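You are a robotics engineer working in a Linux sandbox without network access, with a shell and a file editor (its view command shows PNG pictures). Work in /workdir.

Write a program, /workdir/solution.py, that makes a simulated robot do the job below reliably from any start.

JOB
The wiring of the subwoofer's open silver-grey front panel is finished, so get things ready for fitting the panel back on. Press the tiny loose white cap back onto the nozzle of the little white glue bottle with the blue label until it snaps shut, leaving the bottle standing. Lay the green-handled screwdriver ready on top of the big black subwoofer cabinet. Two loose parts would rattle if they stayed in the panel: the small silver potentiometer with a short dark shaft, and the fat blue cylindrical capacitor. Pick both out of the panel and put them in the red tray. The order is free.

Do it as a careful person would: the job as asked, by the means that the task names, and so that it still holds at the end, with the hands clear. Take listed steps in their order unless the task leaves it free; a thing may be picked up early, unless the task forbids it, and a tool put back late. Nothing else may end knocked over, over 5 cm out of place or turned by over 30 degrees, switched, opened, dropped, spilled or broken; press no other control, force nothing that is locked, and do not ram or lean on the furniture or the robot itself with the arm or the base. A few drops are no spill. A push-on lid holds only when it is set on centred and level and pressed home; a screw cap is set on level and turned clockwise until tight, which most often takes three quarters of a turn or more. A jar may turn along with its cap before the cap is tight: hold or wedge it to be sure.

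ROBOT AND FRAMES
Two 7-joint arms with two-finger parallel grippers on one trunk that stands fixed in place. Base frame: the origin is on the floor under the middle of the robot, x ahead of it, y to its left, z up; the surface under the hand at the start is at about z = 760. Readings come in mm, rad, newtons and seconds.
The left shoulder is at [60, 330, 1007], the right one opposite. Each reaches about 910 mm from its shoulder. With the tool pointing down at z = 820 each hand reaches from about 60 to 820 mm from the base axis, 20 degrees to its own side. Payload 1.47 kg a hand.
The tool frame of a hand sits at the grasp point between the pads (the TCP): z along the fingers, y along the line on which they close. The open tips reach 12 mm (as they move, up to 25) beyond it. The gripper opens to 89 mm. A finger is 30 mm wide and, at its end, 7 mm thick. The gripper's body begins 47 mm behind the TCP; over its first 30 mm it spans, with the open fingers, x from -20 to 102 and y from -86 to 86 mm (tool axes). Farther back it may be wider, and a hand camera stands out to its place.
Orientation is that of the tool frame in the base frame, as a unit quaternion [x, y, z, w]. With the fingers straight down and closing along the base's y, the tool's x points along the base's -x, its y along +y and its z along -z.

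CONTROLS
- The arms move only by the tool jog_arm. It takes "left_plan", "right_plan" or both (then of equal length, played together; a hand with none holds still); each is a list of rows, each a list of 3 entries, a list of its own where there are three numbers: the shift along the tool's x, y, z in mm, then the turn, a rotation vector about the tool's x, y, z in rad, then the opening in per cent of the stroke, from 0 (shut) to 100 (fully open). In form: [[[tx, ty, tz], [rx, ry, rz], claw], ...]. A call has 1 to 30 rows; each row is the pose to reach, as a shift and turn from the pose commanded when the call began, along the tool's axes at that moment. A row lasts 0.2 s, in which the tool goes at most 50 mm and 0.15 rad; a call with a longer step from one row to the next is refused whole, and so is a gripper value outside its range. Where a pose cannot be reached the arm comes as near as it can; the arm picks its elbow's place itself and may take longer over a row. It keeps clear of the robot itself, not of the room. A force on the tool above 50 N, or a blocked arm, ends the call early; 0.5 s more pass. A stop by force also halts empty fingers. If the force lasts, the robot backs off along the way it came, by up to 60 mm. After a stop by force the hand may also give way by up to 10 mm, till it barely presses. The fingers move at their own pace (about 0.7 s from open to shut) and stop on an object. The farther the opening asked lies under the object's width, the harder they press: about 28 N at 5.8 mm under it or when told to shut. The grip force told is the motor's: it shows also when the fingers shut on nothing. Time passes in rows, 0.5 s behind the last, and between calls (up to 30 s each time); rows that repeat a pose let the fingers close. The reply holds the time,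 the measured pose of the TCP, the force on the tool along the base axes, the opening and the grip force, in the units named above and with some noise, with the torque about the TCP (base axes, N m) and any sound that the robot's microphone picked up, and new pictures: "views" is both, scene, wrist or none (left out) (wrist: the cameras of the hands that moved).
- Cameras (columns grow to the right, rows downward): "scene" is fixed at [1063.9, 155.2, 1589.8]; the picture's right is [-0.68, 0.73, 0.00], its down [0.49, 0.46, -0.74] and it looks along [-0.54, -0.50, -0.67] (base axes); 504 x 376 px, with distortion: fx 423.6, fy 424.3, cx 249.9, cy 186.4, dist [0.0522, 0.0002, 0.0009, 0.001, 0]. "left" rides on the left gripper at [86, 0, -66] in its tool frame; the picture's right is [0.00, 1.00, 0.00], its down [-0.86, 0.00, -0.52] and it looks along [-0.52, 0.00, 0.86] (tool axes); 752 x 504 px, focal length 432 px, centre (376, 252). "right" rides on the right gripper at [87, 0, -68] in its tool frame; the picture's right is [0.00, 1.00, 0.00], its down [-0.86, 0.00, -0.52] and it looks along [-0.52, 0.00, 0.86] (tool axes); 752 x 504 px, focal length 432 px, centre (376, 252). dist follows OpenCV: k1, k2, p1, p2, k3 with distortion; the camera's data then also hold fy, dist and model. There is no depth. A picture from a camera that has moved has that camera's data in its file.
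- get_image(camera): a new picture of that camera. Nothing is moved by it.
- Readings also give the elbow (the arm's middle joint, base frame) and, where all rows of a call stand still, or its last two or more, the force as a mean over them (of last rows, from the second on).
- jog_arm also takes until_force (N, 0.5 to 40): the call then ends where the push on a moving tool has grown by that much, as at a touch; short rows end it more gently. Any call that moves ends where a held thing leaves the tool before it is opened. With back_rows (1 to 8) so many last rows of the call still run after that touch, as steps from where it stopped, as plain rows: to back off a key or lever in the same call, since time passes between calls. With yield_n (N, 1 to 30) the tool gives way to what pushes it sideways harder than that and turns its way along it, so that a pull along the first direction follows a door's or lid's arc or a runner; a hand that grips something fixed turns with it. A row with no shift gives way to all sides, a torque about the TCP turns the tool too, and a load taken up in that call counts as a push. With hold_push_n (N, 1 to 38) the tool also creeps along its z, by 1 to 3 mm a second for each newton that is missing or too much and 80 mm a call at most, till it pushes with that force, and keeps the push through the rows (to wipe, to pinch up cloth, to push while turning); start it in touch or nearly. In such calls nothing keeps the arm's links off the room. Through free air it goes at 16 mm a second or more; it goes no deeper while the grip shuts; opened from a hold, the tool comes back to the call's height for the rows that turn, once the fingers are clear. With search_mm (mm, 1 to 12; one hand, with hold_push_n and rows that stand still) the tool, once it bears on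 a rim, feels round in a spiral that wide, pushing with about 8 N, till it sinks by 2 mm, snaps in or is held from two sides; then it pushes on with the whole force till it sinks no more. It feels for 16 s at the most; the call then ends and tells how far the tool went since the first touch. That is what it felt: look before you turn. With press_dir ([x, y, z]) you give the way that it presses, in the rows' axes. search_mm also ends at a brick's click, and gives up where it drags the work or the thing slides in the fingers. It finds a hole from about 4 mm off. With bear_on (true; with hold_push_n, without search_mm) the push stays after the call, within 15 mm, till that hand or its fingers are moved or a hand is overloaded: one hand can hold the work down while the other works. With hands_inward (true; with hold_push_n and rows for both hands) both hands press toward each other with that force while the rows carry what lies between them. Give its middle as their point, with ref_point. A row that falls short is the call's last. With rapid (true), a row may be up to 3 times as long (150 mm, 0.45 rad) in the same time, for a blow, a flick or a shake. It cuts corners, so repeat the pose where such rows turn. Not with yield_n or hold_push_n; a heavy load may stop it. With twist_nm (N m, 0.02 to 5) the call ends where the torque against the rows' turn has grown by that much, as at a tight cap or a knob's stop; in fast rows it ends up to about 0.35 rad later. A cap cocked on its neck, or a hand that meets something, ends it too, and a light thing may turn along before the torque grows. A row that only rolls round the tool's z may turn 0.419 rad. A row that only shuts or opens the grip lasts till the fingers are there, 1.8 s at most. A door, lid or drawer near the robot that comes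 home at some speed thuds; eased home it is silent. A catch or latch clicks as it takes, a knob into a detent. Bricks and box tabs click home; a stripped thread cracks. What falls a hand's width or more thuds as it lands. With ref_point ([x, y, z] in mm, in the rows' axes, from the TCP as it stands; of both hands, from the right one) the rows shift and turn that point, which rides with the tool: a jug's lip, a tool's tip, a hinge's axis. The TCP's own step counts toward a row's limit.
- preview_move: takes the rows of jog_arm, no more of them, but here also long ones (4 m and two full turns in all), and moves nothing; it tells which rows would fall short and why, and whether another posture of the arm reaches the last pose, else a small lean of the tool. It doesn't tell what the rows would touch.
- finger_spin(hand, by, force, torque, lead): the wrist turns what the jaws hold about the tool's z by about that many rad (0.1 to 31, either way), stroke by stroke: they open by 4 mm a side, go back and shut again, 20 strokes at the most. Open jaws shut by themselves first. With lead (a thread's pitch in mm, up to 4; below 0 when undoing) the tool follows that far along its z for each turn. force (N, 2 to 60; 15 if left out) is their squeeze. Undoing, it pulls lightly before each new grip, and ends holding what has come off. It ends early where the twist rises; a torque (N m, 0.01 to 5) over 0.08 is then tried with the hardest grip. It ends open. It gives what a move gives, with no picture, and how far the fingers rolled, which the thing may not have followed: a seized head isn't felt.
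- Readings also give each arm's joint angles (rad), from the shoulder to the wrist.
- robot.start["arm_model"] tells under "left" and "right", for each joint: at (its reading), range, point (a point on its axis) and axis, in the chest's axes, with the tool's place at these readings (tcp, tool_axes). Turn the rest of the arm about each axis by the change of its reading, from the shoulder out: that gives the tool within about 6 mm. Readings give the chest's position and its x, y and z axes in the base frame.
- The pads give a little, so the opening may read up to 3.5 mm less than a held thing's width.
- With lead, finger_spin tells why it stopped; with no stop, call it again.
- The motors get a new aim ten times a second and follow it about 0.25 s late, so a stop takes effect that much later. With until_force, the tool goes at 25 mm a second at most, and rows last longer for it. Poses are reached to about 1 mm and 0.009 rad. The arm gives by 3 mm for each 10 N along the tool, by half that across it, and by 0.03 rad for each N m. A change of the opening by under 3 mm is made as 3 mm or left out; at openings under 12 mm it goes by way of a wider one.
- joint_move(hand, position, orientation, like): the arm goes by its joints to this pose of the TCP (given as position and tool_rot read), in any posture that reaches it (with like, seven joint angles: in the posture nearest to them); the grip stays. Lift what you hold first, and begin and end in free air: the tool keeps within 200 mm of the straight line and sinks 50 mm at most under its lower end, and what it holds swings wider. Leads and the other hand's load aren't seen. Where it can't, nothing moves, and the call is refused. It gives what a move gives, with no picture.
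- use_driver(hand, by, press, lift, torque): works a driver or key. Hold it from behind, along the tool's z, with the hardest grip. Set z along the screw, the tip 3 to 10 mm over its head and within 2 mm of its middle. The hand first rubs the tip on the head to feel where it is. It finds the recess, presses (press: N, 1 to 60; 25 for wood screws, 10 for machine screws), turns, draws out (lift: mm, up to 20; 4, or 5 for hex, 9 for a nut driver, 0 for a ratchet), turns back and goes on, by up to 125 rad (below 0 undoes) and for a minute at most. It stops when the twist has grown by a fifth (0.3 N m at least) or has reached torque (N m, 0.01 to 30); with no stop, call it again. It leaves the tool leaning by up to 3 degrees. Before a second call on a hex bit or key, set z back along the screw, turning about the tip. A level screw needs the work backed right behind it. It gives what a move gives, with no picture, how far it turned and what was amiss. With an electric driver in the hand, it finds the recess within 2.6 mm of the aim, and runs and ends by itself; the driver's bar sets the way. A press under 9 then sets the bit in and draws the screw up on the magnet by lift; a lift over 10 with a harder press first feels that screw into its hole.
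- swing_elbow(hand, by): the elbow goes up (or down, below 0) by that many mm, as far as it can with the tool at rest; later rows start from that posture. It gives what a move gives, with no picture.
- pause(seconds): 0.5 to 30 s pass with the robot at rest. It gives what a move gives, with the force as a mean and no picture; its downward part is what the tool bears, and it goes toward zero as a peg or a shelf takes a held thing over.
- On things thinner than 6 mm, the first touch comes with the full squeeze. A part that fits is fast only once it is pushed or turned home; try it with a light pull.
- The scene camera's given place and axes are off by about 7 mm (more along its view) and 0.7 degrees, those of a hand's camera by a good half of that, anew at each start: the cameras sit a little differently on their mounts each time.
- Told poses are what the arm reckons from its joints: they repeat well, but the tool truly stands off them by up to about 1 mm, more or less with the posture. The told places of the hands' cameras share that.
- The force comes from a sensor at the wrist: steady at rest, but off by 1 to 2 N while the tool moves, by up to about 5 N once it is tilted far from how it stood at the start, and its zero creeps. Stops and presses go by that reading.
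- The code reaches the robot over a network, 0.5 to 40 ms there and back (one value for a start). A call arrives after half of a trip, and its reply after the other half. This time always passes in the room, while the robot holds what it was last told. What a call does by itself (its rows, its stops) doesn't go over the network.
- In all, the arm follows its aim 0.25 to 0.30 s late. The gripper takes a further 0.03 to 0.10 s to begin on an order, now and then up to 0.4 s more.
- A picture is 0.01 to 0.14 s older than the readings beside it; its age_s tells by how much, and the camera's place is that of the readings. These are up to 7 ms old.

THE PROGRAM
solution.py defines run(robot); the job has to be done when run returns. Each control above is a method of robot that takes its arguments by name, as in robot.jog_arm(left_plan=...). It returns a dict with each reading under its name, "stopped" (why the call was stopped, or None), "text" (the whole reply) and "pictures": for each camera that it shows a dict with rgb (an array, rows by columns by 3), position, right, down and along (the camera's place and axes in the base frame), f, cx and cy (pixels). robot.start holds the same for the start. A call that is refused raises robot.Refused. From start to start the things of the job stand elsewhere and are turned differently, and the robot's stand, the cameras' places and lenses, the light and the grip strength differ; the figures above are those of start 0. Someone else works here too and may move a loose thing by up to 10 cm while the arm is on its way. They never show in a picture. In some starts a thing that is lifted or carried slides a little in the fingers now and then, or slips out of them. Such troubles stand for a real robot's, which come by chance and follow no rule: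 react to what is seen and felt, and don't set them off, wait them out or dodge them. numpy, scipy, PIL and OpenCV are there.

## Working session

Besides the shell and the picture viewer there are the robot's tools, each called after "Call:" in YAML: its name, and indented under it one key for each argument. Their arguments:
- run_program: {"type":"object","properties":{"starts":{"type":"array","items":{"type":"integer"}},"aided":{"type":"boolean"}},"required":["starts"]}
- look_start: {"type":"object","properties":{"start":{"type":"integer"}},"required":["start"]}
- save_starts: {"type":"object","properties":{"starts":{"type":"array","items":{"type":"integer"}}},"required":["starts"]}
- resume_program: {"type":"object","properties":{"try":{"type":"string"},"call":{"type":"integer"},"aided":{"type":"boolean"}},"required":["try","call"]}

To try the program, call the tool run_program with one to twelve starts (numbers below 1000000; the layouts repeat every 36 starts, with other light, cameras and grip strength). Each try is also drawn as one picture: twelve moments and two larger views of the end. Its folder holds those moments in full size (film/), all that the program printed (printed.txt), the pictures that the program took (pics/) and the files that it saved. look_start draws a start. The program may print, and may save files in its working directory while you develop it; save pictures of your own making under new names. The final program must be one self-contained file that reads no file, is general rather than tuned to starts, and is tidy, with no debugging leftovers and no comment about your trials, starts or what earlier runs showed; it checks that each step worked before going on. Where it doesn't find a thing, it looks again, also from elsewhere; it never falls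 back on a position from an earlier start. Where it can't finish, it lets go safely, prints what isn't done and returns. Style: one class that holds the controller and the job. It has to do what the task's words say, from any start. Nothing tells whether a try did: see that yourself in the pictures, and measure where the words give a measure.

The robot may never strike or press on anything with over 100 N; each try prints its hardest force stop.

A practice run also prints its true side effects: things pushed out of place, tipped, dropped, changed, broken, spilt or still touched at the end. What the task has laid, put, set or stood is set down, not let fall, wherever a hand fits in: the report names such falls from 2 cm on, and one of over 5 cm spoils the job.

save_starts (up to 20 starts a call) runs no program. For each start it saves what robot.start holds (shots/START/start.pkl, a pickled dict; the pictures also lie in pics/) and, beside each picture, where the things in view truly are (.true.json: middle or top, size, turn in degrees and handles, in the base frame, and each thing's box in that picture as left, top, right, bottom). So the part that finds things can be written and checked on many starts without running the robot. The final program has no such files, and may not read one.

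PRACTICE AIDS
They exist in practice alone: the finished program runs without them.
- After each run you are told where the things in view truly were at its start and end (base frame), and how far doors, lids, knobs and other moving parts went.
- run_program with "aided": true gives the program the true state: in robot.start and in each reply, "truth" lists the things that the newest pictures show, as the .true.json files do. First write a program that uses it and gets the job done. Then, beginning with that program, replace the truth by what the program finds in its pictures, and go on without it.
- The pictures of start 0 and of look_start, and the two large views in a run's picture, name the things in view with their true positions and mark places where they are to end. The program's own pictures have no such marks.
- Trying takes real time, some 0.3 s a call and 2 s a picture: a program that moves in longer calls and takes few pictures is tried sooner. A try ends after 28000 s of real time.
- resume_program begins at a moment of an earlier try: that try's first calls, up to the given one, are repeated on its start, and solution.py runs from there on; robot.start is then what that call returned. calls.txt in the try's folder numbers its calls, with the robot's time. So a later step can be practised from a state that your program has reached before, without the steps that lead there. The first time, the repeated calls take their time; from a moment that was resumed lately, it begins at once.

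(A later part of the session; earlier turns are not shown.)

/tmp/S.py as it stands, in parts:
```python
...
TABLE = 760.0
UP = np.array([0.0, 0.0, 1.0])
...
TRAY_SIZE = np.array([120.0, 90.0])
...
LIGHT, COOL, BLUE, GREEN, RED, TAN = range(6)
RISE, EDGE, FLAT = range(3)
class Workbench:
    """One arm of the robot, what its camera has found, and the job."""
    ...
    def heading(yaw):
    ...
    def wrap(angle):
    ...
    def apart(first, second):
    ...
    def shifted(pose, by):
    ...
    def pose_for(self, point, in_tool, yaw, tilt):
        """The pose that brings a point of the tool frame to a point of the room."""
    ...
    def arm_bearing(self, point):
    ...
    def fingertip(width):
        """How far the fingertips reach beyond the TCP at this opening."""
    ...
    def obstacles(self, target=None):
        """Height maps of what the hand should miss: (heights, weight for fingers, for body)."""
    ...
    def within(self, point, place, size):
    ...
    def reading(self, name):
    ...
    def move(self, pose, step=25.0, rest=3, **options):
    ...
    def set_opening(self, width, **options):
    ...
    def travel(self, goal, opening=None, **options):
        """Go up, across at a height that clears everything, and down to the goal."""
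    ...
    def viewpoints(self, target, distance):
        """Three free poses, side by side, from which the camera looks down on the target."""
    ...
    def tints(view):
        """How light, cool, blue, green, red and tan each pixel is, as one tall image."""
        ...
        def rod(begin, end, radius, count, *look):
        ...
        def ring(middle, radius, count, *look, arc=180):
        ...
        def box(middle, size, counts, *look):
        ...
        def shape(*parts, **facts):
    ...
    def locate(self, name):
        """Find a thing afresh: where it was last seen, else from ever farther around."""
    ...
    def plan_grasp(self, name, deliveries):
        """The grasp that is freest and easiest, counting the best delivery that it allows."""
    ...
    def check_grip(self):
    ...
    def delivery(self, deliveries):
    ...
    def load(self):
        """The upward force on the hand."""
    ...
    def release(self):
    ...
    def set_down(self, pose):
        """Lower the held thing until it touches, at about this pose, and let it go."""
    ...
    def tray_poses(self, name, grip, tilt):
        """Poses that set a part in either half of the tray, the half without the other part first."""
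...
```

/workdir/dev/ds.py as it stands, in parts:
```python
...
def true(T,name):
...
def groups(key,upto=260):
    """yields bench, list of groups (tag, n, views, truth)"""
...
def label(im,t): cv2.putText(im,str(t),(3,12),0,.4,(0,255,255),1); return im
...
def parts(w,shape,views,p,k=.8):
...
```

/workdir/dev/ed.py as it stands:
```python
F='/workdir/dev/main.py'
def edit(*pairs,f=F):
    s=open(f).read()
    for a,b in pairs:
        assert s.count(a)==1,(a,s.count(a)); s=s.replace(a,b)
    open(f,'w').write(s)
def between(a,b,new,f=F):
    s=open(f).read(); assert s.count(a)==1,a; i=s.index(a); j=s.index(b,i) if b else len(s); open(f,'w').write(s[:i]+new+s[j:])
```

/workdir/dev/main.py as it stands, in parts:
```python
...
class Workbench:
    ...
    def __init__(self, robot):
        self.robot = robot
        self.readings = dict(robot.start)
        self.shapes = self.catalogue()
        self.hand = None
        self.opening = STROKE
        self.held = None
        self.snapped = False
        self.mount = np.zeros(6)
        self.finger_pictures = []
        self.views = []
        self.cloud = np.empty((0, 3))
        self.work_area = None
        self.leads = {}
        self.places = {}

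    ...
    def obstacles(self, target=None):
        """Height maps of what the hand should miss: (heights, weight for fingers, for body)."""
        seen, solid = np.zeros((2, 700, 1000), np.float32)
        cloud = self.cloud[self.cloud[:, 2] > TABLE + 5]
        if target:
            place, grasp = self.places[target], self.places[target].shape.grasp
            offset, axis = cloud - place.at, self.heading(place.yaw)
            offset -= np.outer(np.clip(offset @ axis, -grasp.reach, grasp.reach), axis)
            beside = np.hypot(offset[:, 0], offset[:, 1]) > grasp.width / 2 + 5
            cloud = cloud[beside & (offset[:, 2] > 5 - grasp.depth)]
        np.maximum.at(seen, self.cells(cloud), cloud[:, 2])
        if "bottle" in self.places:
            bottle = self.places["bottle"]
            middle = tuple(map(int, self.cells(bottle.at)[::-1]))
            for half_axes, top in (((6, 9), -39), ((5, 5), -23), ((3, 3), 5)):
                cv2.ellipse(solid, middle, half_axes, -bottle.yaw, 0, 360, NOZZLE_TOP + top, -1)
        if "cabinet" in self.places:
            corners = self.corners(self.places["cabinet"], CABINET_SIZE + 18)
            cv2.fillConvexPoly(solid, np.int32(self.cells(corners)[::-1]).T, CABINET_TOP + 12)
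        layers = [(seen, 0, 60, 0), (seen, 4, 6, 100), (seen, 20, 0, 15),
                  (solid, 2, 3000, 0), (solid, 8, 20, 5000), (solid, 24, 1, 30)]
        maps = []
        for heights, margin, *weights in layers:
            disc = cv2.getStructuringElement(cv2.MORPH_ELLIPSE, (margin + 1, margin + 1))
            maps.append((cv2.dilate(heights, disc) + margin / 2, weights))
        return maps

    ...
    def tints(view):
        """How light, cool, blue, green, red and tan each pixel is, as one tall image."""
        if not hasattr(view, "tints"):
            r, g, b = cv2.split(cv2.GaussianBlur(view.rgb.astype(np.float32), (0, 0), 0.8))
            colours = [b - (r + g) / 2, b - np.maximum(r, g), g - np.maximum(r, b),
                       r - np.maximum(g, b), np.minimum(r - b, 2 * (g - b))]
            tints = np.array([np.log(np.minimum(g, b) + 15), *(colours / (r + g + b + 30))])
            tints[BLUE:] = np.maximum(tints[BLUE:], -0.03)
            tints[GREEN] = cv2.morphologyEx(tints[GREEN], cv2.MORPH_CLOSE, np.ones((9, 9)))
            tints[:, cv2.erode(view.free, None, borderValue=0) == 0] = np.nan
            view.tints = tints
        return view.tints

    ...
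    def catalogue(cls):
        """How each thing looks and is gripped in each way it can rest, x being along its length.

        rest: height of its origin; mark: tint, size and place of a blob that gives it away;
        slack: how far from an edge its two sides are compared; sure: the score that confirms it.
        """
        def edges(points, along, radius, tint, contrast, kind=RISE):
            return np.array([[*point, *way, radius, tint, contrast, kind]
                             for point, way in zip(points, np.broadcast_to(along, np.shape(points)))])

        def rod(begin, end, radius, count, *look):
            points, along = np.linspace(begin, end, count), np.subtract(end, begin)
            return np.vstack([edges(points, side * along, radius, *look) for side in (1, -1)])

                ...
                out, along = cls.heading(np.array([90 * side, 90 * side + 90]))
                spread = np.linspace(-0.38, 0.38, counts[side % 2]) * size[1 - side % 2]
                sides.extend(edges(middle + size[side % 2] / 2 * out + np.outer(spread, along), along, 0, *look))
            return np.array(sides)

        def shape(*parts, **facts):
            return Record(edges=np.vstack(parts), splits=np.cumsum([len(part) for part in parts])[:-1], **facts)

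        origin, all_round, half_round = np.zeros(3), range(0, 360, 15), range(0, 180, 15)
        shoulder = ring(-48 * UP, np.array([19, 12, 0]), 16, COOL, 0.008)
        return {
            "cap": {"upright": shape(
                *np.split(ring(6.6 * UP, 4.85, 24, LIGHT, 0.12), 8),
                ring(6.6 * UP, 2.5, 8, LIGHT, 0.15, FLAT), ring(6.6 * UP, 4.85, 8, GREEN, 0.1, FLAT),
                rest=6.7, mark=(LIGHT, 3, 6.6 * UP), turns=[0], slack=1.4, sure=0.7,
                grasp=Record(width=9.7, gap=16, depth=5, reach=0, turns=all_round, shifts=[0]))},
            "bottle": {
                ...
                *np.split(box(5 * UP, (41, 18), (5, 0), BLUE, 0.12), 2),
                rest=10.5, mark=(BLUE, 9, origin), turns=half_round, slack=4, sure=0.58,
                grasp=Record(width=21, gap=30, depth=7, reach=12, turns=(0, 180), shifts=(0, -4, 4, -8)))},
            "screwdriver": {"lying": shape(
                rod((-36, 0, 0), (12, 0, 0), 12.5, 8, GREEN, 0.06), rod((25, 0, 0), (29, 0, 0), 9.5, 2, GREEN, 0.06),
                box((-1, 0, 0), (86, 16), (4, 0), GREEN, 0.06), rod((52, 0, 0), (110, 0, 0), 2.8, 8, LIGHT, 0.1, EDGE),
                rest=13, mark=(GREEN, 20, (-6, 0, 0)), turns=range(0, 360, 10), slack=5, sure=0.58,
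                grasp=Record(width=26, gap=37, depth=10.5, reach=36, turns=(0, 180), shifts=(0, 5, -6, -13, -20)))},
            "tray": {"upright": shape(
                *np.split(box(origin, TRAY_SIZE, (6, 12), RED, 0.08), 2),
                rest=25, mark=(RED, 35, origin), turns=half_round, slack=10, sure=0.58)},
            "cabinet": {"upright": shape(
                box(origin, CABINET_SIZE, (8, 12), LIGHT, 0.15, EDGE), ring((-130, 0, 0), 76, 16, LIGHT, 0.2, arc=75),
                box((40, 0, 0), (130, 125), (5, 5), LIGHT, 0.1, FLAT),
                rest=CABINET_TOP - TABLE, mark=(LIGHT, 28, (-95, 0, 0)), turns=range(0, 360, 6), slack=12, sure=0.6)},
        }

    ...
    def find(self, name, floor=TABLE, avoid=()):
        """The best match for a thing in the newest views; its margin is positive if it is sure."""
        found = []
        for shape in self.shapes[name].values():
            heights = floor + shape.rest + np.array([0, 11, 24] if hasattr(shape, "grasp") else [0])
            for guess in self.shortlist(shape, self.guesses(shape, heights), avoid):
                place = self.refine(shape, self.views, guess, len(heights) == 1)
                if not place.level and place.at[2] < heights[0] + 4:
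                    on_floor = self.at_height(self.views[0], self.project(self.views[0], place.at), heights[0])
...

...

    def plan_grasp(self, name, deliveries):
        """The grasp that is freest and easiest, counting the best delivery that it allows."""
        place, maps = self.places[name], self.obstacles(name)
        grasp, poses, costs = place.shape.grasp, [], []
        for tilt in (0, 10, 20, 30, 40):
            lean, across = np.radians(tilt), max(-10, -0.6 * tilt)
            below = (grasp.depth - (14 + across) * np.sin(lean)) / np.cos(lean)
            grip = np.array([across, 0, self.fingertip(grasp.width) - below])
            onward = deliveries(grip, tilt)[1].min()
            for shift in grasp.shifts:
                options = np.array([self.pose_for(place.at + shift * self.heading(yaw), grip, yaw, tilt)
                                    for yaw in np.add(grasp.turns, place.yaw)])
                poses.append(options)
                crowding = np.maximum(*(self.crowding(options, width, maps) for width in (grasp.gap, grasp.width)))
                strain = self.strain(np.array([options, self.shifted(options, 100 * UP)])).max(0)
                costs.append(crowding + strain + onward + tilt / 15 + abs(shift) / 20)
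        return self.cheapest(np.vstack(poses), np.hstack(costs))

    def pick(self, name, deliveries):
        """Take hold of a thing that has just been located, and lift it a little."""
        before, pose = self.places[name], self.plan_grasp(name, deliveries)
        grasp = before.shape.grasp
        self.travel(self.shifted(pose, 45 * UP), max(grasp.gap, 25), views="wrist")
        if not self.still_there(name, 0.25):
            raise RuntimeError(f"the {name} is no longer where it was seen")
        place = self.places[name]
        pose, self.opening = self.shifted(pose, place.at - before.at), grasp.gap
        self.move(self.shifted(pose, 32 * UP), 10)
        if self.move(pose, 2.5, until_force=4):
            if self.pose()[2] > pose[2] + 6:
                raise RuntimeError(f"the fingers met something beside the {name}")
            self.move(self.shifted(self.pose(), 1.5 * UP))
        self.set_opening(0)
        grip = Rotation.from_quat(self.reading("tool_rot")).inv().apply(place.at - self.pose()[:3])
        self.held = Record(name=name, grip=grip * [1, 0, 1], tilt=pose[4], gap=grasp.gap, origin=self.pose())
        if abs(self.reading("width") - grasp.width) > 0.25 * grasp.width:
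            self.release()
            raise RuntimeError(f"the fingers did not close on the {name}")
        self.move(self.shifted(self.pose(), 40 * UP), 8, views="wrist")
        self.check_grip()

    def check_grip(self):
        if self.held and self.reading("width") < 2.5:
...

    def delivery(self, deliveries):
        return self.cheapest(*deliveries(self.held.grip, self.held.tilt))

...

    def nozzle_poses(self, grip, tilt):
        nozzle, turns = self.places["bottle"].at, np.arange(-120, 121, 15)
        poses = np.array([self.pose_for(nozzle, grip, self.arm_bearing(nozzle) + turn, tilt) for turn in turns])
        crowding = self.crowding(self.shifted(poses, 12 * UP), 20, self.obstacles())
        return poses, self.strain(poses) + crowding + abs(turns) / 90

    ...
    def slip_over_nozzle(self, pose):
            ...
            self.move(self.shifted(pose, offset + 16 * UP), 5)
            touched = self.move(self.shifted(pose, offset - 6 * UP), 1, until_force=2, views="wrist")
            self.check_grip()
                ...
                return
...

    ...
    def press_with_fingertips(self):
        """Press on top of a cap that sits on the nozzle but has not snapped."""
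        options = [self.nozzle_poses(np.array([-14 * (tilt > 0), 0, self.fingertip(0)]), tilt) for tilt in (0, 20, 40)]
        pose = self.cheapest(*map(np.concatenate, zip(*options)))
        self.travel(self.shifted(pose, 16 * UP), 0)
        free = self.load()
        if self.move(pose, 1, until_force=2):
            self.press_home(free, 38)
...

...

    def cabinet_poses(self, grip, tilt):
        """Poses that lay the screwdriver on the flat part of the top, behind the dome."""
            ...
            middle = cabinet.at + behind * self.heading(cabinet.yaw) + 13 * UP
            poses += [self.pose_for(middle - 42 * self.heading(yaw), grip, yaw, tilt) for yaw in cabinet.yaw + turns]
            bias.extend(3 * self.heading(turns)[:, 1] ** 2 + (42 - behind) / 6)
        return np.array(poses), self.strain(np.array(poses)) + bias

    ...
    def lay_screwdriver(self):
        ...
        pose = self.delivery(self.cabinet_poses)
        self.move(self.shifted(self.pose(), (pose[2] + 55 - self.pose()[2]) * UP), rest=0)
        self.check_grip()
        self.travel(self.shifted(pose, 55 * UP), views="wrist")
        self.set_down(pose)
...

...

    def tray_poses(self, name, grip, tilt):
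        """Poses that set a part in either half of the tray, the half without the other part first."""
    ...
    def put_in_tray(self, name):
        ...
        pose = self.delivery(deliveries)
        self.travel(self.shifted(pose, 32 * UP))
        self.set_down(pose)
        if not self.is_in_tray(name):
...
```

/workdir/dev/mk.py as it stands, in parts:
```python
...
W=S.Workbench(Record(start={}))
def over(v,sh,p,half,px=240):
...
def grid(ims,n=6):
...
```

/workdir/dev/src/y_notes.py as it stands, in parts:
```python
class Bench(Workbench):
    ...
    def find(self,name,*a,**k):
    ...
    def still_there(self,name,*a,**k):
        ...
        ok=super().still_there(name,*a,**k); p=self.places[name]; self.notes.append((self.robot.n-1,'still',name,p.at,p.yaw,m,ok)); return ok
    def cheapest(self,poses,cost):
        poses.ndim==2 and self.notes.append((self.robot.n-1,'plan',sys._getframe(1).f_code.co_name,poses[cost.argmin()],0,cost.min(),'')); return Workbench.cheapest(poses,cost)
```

View /workdir/dev/v.png

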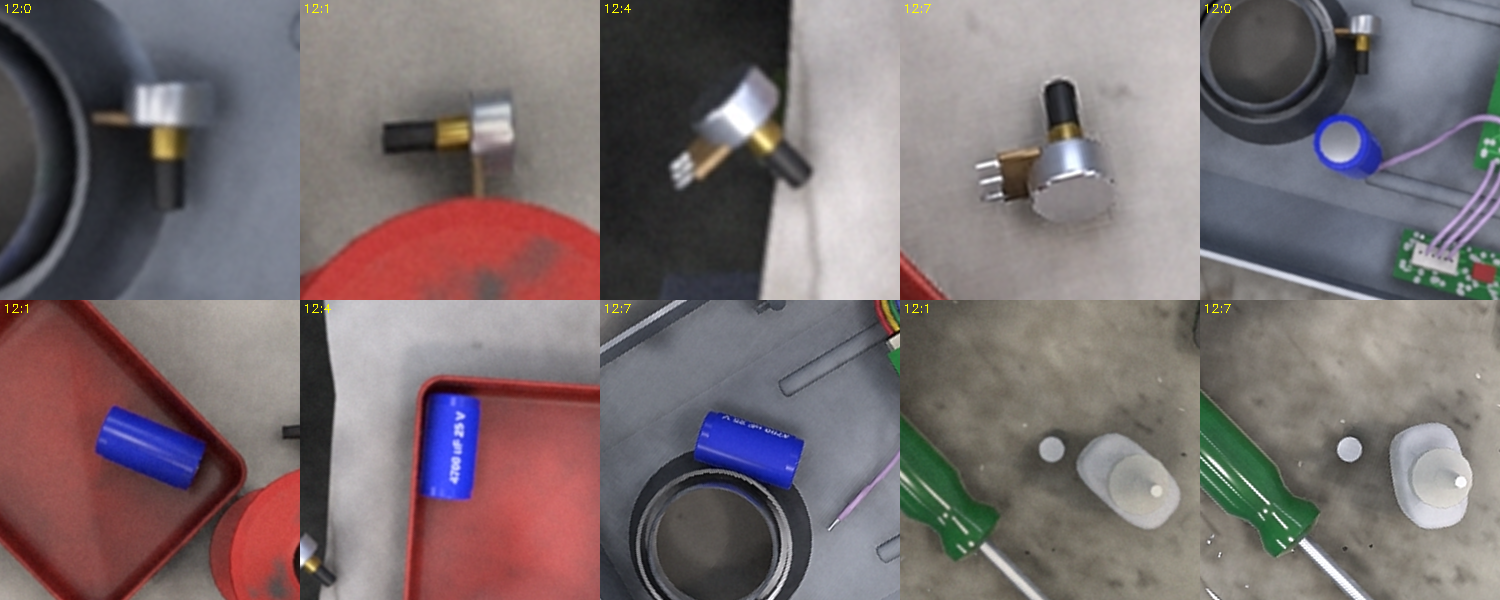

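```bash
cd /workdir/dev && python3 - <<'E'
from ed import *
between('''        origin, all_round, half_round =''','''            "tray": {"upright"''','''        def grasp(width, gap, depth, turns, shifts=(0,), bias=0):
            return [Record(width=width, gap=gap, depth=depth, turns=turns, shift=shift, bias=bias + abs(shift) / 20)
                    for shift in shifts]

        origin, all_round, half_round = np.zeros(3), range(0, 360, 15), range(0, 180, 15)
        by_sides, by_ends = (0, 180), (90, 270)
        shoulder = ring(-48 * UP, np.array([19, 12, 0]), 16, COOL, 0.008)
        return {
            "cap": {"upright": shape(
                *np.split(ring(6.6 * UP, 4.85, 24, LIGHT, 0.12), 8),
                ring(6.6 * UP, 2.5, 8, LIGHT, 0.15, FLAT), ring(6.6 * UP, 4.85, 8, GREEN, 0.1, FLAT),
                rest=6.7, mark=(LIGHT, 3, 6.6 * UP), turns=[0], slack=1.4, sure=0.7, reach=0,
                grasps=grasp(9.7, 16, 5, all_round) + grasp(9.7, 16, 5, all_round, [-7], bias=40))},
            "bottle": {
                "open": shape(
                    *np.split(ring(origin, 1.35, 12, LIGHT, 0.03), 2), shoulder,
                    ring(-25 * UP, 5.5, 12, LIGHT, 0.25, FLAT),
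                    rest=101, mark=(LIGHT, 1, origin), turns=half_round, slack=1.2, sure=0.62),
                "capped": shape(
                    ring(4 * UP, 4.85, 20, LIGHT, 0.05), shoulder, ring(4 * UP, 2, 8, LIGHT, 0.15, FLAT),
                    rest=101, mark=(LIGHT, 3, 4 * UP), turns=half_round, slack=1.6, sure=0.6)},
            "potentiometer": {
                "upright": shape(
                    ring(2 * UP, 7.6, 16, LIGHT, 0.1), rod(12 * UP, 17 * UP, 2.9, 4, LIGHT, -0.15),
                    box((-10, 0, 0), (6, 14), (5, 3), TAN, 0.03),
                    rest=5, mark=(TAN, 3, (-10, 0, 0)), turns=all_round, slack=2, sure=0.64, reach=6,
                    grasps=grasp(15.5, 25, 3.5, by_sides)),
                "lying": shape(
                    rod((-10, 0, 3), (-5, 0, 1), 7.6, 4, LIGHT, 0.08, EDGE), box(UP, (6, 6.5), (3, 3), TAN, 0.05),
                    rod((5, 0, -1), (11, 0, -3), 2.9, 5, LIGHT, -0.15), rod((5, 0, -1), (11, 0, -3), 0, 3, TAN, 0.2, FLAT),
                    rest=6.5, mark=(TAN, 2, origin), turns=all_round, slack=2, sure=0.64, reach=0,
                    grasps=grasp(24, 34, 5, by_ends))},
            "capacitor": {
                "lying": shape(
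                    *np.split(rod((-17, 0, 0), (17, 0, 0), 10.5, 8, BLUE, 0.12), 2),
                    *np.split(box(5 * UP, (41, 18), (5, 0), BLUE, 0.12), 2),
                    rest=10.5, mark=(BLUE, 9, origin), turns=half_round, slack=4, sure=0.58, reach=12,
                    grasps=grasp(21, 30, 7, by_sides, (0, -4, 4, -8)) + grasp(40, 50, 5, by_ends, bias=15)),
                "upright": shape(
                    ring(10 * UP, 7.2, 12, BLUE, -0.08), rod(-5 * UP, 10 * UP, 10.5, 4, BLUE, 0.08),
                    rest=30, mark=(BLUE, 9, origin), turns=[0], slack=2.5, sure=0.62, reach=0,
                    grasps=grasp(21, 32, 10, all_round))},
            "screwdriver": {"lying": shape(
                rod((-36, 0, 0), (12, 0, 0), 12.5, 8, GREEN, 0.06), rod((25, 0, 0), (29, 0, 0), 9.5, 2, GREEN, 0.06),
                box((-1, 0, 0), (86, 16), (4, 0), GREEN, 0.06), rod((52, 0, 0), (110, 0, 0), 2.8, 8, LIGHT, 0.1, EDGE),
                rest=13, mark=(GREEN, 20, (-6, 0, 0)), turns=range(0, 360, 10), slack=5, sure=0.58, reach=36,
                grasps=grasp(26, 37, 10.5, by_sides, (0, 5, -6, -13, -20)))},
''')
edit(('''        slack: how far from an edge its two sides are compared; sure: the score that confirms it.
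''','''        slack: how far from an edge its two sides are compared; sure: the score that confirms it;
        reach: half the length of its axis. For a grasp the fingers open to gap, go depth below
        the origin and shift along it, and close on width.
'''),
('hasattr(shape, "grasp")','hasattr(shape, "grasps")'),
('''            place, grasp = self.places[target], self.places[target].shape.grasp
            offset, axis = cloud - place.at, self.heading(place.yaw)
            offset -= np.outer(np.clip(offset @ axis, -grasp.reach, grasp.reach), axis)
''','''            offset, axis, grasp = cloud - target.at, self.heading(target.yaw), target.shape.grasps[0]
            offset -= np.outer(np.clip(offset @ axis, -target.shape.reach, target.shape.reach), axis)
'''),
('''        self.snapped = False
        self.mount''','''        self.snapped = False
        self.missed = []
        self.mount'''))
between('    def plan_grasp(self, name, deliveries):','    def check_grip(self):','''    def plan_grasp(self, name, deliveries):
        """The grasp and its pose that are freest and easiest, counting the best delivery they allow."""
        place, choices, costs = self.places[name], [], []
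        maps = self.obstacles(place)
        for grasp in place.shape.grasps:
            for tilt in (0, 10, 20, 30, 40):
                lean, across = np.radians(tilt), max(-10, -0.6 * tilt)
                below = (grasp.depth - (14 + across) * np.sin(lean)) / np.cos(lean)
                grip = np.array([across, 0, self.fingertip(grasp.width) - below])
                poses = np.array([self.pose_for(place.at + grasp.shift * self.heading(yaw), grip, yaw, tilt)
                                  for yaw in np.add(grasp.turns, place.yaw)])
                crowding = np.maximum(*(self.crowding(poses, width, maps) for width in (grasp.gap, grasp.width)))
                strain = self.strain(np.array([poses, self.shifted(poses, 100 * UP)])).max(0)
                onward = deliveries(Record(name=name, grip=grip, tilt=tilt, gap=grasp.gap))[1].min()
                repeats = sum((self.apart(poses, missed) < 20) & (abs(self.wrap(poses[:, 3] - missed[3])) < 20)
                              for missed in self.missed)
                choices += [(grasp, pose) for pose in poses]
                costs.append(crowding + strain + onward + grasp.bias + tilt / 15 + 15 * repeats)
        return self.cheapest(choices, np.hstack(costs))

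    def pick(self, name, deliveries):
        """Take hold of a thing that has just been located, and lift it a little."""
        before, (grasp, pose) = self.places[name], self.plan_grasp(name, deliveries)
        self.travel(self.shifted(pose, 45 * UP), max(grasp.gap, 25), views="wrist")
        if not self.still_there(name, 0.25):
            raise RuntimeError(f"the {name} is no longer where it was seen")
        place = self.places[name]
        pose, self.opening = self.shifted(pose, place.at - before.at), grasp.gap
        self.move(self.shifted(pose, 32 * UP), 10)
        if self.move(pose, 2.5, until_force=4):
            if self.pose()[2] > pose[2] + 6:
                self.missed.append(pose)
                raise RuntimeError(f"the fingers met something beside the {name}")
            self.move(self.shifted(self.pose(), 1.5 * UP))
        self.set_opening(0)
        grip = Rotation.from_quat(self.reading("tool_rot")).inv().apply(place.at - self.pose()[:3])
        self.held = Record(name=name, grip=grip * [1, 0, 1], tilt=pose[4], gap=grasp.gap, origin=self.pose())
        if abs(self.reading("width") - grasp.width) > 0.25 * grasp.width:
            self.missed.append(pose)
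            self.release()
            raise RuntimeError(f"the fingers did not close on the {name}")
        self.move(self.shifted(self.pose(), 40 * UP), 8)
        self.check_grip()

''')
edit(('return self.cheapest(*deliveries(self.held.grip, self.held.tilt))','return self.cheapest(*deliveries(self.held))'),
('def nozzle_poses(self, grip, tilt):\n','def nozzle_poses(self, held):\n        """Poses that put the held point on the nozzle\'s tip, and what each costs."""\n'),
('''        poses = np.array([self.pose_for(nozzle, grip, self.arm_bearing(nozzle) + turn, tilt) for turn in turns])
''','''        poses = np.array([self.pose_for(nozzle, held.grip, yaw, held.tilt) for yaw in self.arm_bearing(nozzle) + turns])
'''),
('''        options = [self.nozzle_poses(np.array([-14 * (tilt > 0), 0, self.fingertip(0)]), tilt) for tilt in (0, 20, 40)]
''','''        options = [self.nozzle_poses(Record(grip=(across, 0, self.fingertip(0)), tilt=tilt))
                   for across, tilt in ((0, 0), (-14, 20), (-14, 40))]
'''),
('def cabinet_poses(self, grip, tilt):','def cabinet_poses(self, held):'),
('''            poses += [self.pose_for(middle - 42 * self.heading(yaw), grip, yaw, tilt) for yaw in cabinet.yaw + turns]
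''','''            poses += [self.pose_for(middle - 42 * self.heading(yaw), held.grip, yaw, held.tilt)
                      for yaw in cabinet.yaw + turns]
'''),
('''        self.move(self.shifted(self.pose(), (pose[2] + 55 - self.pose()[2]) * UP), rest=0)''','''        self.move(self.shifted(self.pose(), (pose[2] + 42 - self.pose()[2]) * UP), rest=0)'''),
('''self.travel(self.shifted(pose, 55 * UP), views="wrist")''','''self.travel(self.shifted(pose, 42 * UP))'''),
('''until_force=2, views="wrist")''','''until_force=2)'''))
between('    def tray_poses(self, name, grip, tilt):','''        self.travel(self.shifted(pose, 32 * UP))
        self.set_down(pose)''','''    def tray_poses(self, held):
        """Poses that set a part in either half of the tray, the half without the other part first."""
        tray, poses, bias = self.places["tray"], [], []
        others = [place.at for name, place in self.places.items() if name not in (held.name, "tray")]
        for side in (-24, 24):
            spot = np.r_[(tray.at + side * self.heading(tray.yaw))[:2], TABLE + 3 + self.places[held.name].shape.rest]
            poses += [self.pose_for(spot, held.grip, tray.yaw + turn, held.tilt) for turn in (0, 90, 180, 270)]
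            bias += [sum(3 * max(40 - self.apart(spot, other), 0) for other in others)] * 4
        poses = np.array(poses)
        return poses, self.strain(poses) + self.crowding(poses, held.gap, self.obstacles()) + bias

    def is_in_tray(self, name):
        place = self.locate(name)
        if self.apart(place.at, self.places["tray"].at) > TRAY_SIZE[0]:
            return False
        tray = self.places["tray"] if self.still_there("tray", 0.15) else self.locate("tray")
        return place.at[2] - place.shape.rest < tray.at[2] and self.within(place.at, tray, TRAY_SIZE - 8)

    def put_in_tray(self, name):
        if "tray" not in self.places:
            self.locate("tray")
        if self.is_in_tray(name):
            return
        self.pick(name, self.tray_poses)
        self.travel(self.viewpoints(self.places["tray"].at, 280)[0], views="wrist")
        if not self.still_there("tray", 0.15):
            self.locate("tray")
            for other in {"capacitor", "potentiometer"} - {name}:
                self.places[other] = self.find(other)
        pose = self.delivery(self.tray_poses)
''')
edit(('''            tints[GREEN] = cv2.morphologyEx(tints[GREEN], cv2.MORPH_CLOSE, np.ones((9, 9)))
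''','''            for tint, hole in ((GREEN, 9), (RED, 1)):
                tints[tint] = cv2.morphologyEx(tints[tint], cv2.MORPH_CLOSE, np.ones((hole, hole)))
'''),) if 0 else None
E
python3 - <<'E'
s=open('/workdir/dev/src/y_notes.py').read(); i=s.index('    def cheapest')
s=s[:i]+'''    def cheapest(self,poses,cost):
        p=poses[cost.argmin()]; p=p[1] if isinstance(p,tuple) else p
        if p.ndim==1: self.notes.append((self.robot.n-1,'plan',sys._getframe(1).f_code.co_name,p,0,cost.min(),''))
        return Workbench.cheapest(poses,cost)
'''
open('/workdir/dev/src/y_notes.py','w').write(s)
E
cat > t.py <<'E'
from mk import *
C=pickle.load(open('/tmp/fallen.pkl','rb')); seen={}
for c in C:
    key=c.k,c.name,c.d<330
    seen[key]=seen.get(key,0)+1
    if c.name=='cap' or seen[key]>1: continue
    W.views=c.views; allsh=W.shapes[c.name]; o=[]
    for n,sh in allsh.items():
        W.shapes[c.name]={n:sh}; p=W.find(c.name); o.append('%s %.2f %s %s'%(n,p.margin,(p.at-c.t['centre']).round(),parts(W,sh,c.views,p)))
    W.shapes[c.name]=allsh
    print(c.k,c.name[:3],'%.0f'%c.d,*o,sep=' | ')
E
python3 t.py
```

```text
12:0 | pot | 267 | upright -0.25 [  71. -108.   -1.] [41 41 37] | lying 0.02 [2. 1. 1.] [79 75 49 99]
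12:0 | pot | 468 | upright -0.14 [  71. -108.   -3.] [50 60 46] | lying 0.07 [-6.  6.  2.] [88 60 63 99]
12:1 | pot | 271 | upright -0.29 [121.  49.  -1.] [23 65 40] | lying 0.07 [-1.  2.  0.] [63 74 77 86]
12:1 | pot | 451 | upright -0.22 [ -8. 319.  -1.] [69 72 22] | lying 0.05 [-1.  3.  0.] [63 64 76 88]
12:4 | pot | 267 | upright -0.15 [-5. 10. -1.] [57 43 55] | lying 0.16 [3. 2. 0.] [87 76 79 87]
12:4 | pot | 447 | upright -0.16 [-9.  3. -1.] [45 53 48] | lying 0.10 [3. 3. 0.] [86 69 76 77]
12:7 | pot | 278 | upright -0.25 [130.  53.  15.] [31 86 26] | lying -0.04 [-7. -3.  0.] [52 60 61 87]
12:7 | pot | 458 | upright -0.17 [ 228. -205.   19.] [39 51 63] | lying 0.06 [3. 3. 0.] [81 57 79 96]
12:0 | cap | 244 | lying -0.24 [-8.  9.  9.] [32 27 29 63] | upright -0.02 [-4.  3. 14.] [79 52]
12:1 | cap | 259 | lying 0.20 [ 0.  0. -0.] [80 80 77 77] | upright -0.42 [-3. 14. 15.] [20 19]
12:4 | cap | 260 | lying 0.22 [1. 1. 3.] [81 80 80 78] | upright -0.30 [ 2.  3. 16.] [11 80]
12:4 | cap | 349 | lying 0.22 [0. 2. 1.] [81 80 79 79] | upright -0.31 [ 2.  6. 16.] [15 68]
12:7 | cap | 497 | lying 0.17 [ 1. -1.  1.] [77 73 77 73] | upright -0.32 [  8. -15.  10.] [23 43]
12:7 | cap | 254 | lying 0.19 [-0. -0. -1.] [79 78 75 77] | upright -0.35 [109. 102.  28.] [25 31]
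```

```bash
cd /workdir/dev && python3 -m py_compile main.py && cat > fp.py <<'E'
from mk import *
R={}
for k in ('13:3511','13:611239','11:34'):
    w,G=groups(k,200)
    for g in G[1:]:
        if len(g.views)<3: continue
        w.views=g.views
        for a in sys.argv[1:]:
            name,n=a.split('.'); allsh=w.shapes[name]; sh=allsh[n]; w.shapes[name]={n:sh}; t=true(g.T,name)
            usual=n==list(allsh)[0]
            p=w.find(name,avoid=[t.at] if usual else ()); w.shapes[name]=allsh
            if not usual or w.apart(p.at,t.at)>15: R.setdefault(a,[]).append((p.margin,k,g.n,parts(w,sh,g.views,p),over(g.views[0],sh,p,30)))
        for v in g.views: del v.tints
ims=[]
for a,r in R.items():
    r.sort(key=lambda x:-x[0]); print(a,*['%.2f %s'%(x[0],x[3]) for x in r[:6]]); ims+=[label(x[4],'%s %d %.2f'%(x[1],x[2],x[0])) for x in r[:6]]
grid(ims)
E
time python3 fp.py potentiometer.lying potentiometer.upright capacitor.upright
```

```text
Traceback (most recent call last):
  File "/workdir/dev/fp.py", line 11, in <module>
    p=w.find(name,avoid=[t.at] if usual else ()); w.shapes[name]=allsh
                         ^^^^
AttributeError: 'NoneType' object has no attribute 'at'

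real	0m2.813s
user	0m2.680s
sys	0m0.255s
```

View /workdir/dev/v.png

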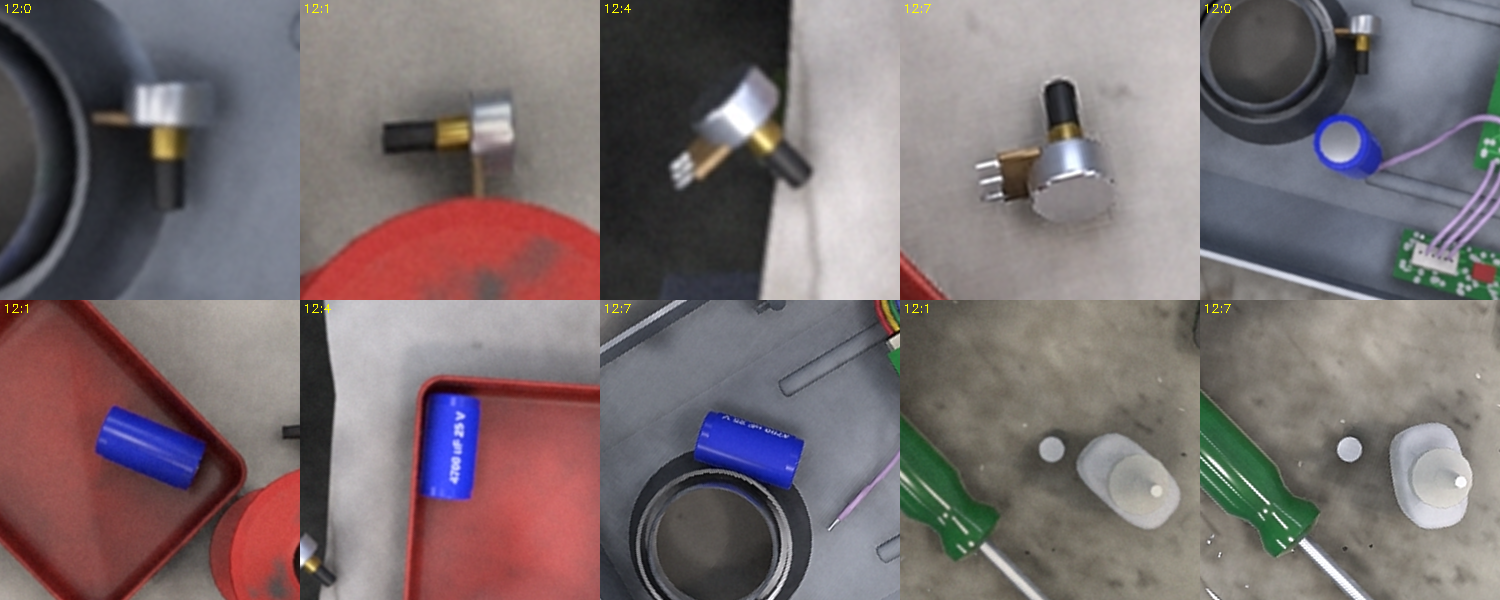

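```bash
cd /workdir/dev && sed -i "s/('13:3511','13:611239','11:34')/('11:31','10:10','11:34')/" fp.py && time python3 fp.py potentiometer.lying potentiometer.upright capacitor.upright
```

```text
potentiometer.lying 0.16 [78 76 87 91] 0.13 [79 69 85 91] 0.11 [75 75 68 96] 0.10 [72 77 67 95] 0.10 [73 75 72 74] 0.09 [72 72 66 98]
potentiometer.upright 0.04 [73 81 61] 0.02 [76 76 59] -0.01 [61 68 65] -0.04 [60 59 59] -0.06 [55 58 64] -0.06 [54 61 64]
capacitor.upright -0.22 [33 54] -0.25 [46 32] -0.26 [36 36] -0.26 [35 38] -0.27 [15 80] -0.28 [15 79]
real	1m21.467s
user	1m21.742s
sys	0m1.096s
```

View /workdir/dev/v.png

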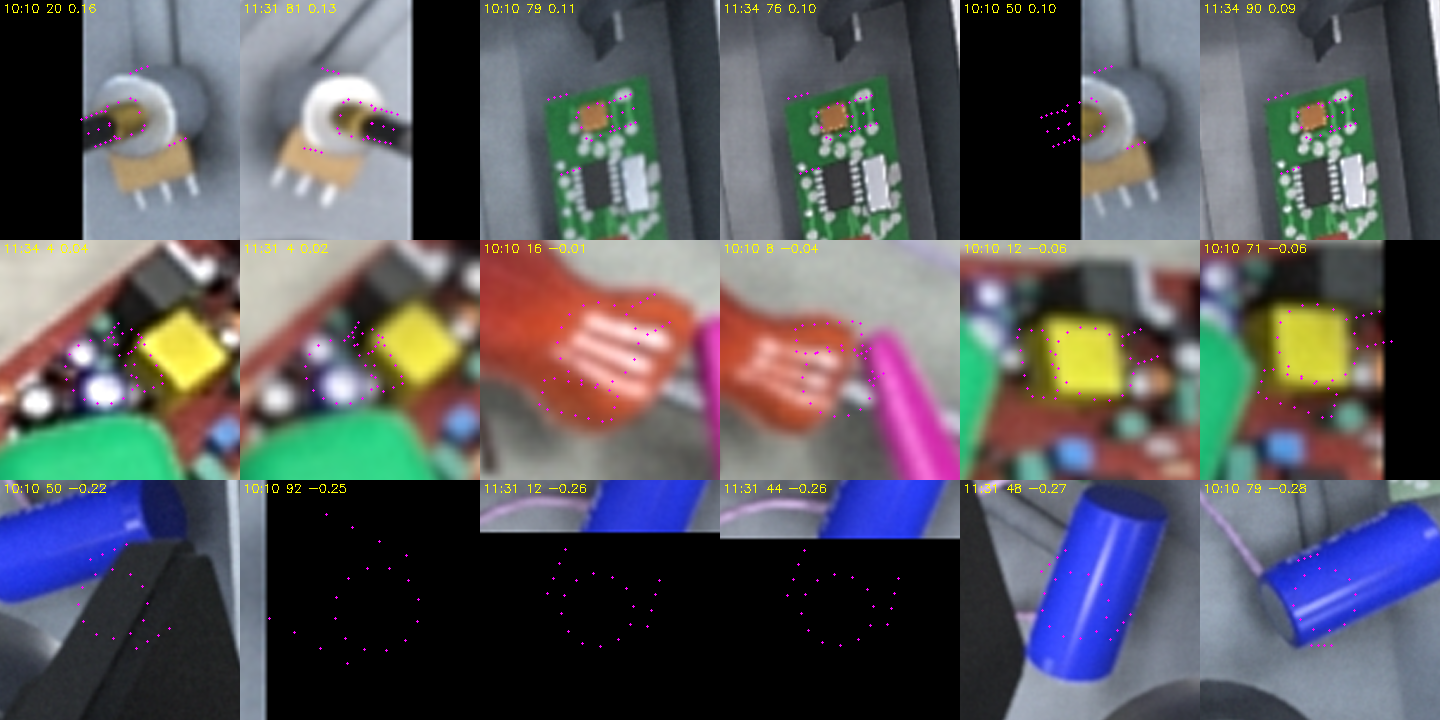

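```bash
cd /workdir/dev && python3 - <<'E'
from ed import *
edit(('''                    rod((5, 0, -1), (11, 0, -3), 2.9, 5, LIGHT, -0.15), rod((5, 0, -1), (11, 0, -3), 0, 3, TAN, 0.2, FLAT),
                    rest=6.5, mark=(TAN, 2, origin), turns=all_round, slack=2, sure=0.64''','''                    rod((5, 0, -1), (11, 0, -3), 2.9, 5, LIGHT, -0.15), box(UP, (6, 6.5), (3, 3), GREEN, 0.2, FLAT),
                    rest=6.5, mark=(TAN, 2, origin), turns=all_round, slack=2, sure=0.62'''),
('mark=(TAN, 3, (-10, 0, 0)), turns=all_round, slack=2, sure=0.64','mark=(TAN, 3, (-10, 0, 0)), turns=all_round, slack=2, sure=0.68'),
('slack=2.5, sure=0.62','slack=2.5, sure=0.52'))
E
python3 t.py | cut -c1-150; python3 fp.py potentiometer.lying
```

```text
12:0 | pot | 267 | upright -0.29 [  71. -108.   -1.] [41 41 37] | lying 0.04 [ 3. -1.  1.] [65 61 59 91]
12:0 | pot | 468 | upright -0.18 [  71. -108.   -3.] [50 60 46] | lying 0.08 [-6.  6.  2.] [88 60 63 95]
12:1 | pot | 271 | upright -0.33 [121.  49.  -1.] [23 65 40] | lying 0.10 [-0.  2.  0.] [63 74 79 91]
12:1 | pot | 451 | upright -0.26 [ -8. 319.  -1.] [69 72 22] | lying 0.09 [-1.  3.  0.] [63 65 76 97]
12:4 | pot | 267 | upright -0.19 [-5. 10. -1.] [57 43 55] | lying 0.17 [3. 2. 0.] [87 76 79 79]
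12:4 | pot | 447 | upright -0.20 [-9.  3. -1.] [45 53 48] | lying 0.16 [2. 3. 0.] [86 69 78 97]
12:7 | pot | 278 | upright -0.29 [130.  53.  15.] [31 86 26] | lying -0.01 [-5. -7.  8.] [53 55 69 89]
12:7 | pot | 458 | upright -0.21 [ 228. -205.   19.] [39 51 63] | lying 0.08 [3. 3. 0.] [81 57 79 99]
12:0 | cap | 244 | lying -0.24 [-8.  9.  9.] [32 27 29 63] | upright 0.08 [-4.  3. 14.] [79 52]
12:1 | cap | 259 | lying 0.20 [ 0.  0. -0.] [80 80 77 77] | upright -0.32 [-3. 14. 15.] [20 19]
12:4 | cap | 260 | lying 0.22 [1. 1. 3.] [81 80 80 78] | upright -0.20 [ 2.  3. 16.] [11 80]
12:4 | cap | 349 | lying 0.22 [0. 2. 1.] [81 80 79 79] | upright -0.21 [ 2.  6. 16.] [15 68]
12:7 | cap | 497 | lying 0.17 [ 1. -1.  1.] [77 73 77 73] | upright -0.22 [  8. -15.  10.] [23 43]
12:7 | cap | 254 | lying 0.19 [-0. -0. -1.] [79 78 75 77] | upright -0.25 [109. 102.  28.] [25 31]
potentiometer.lying 0.19 [76 77 85 91] 0.17 [87 69 80 99] 0.16 [80 69 85 97] 0.14 [75 76 72 89] 0.14 [87 70 67 99] 0.13 [89 62 82 99]
```

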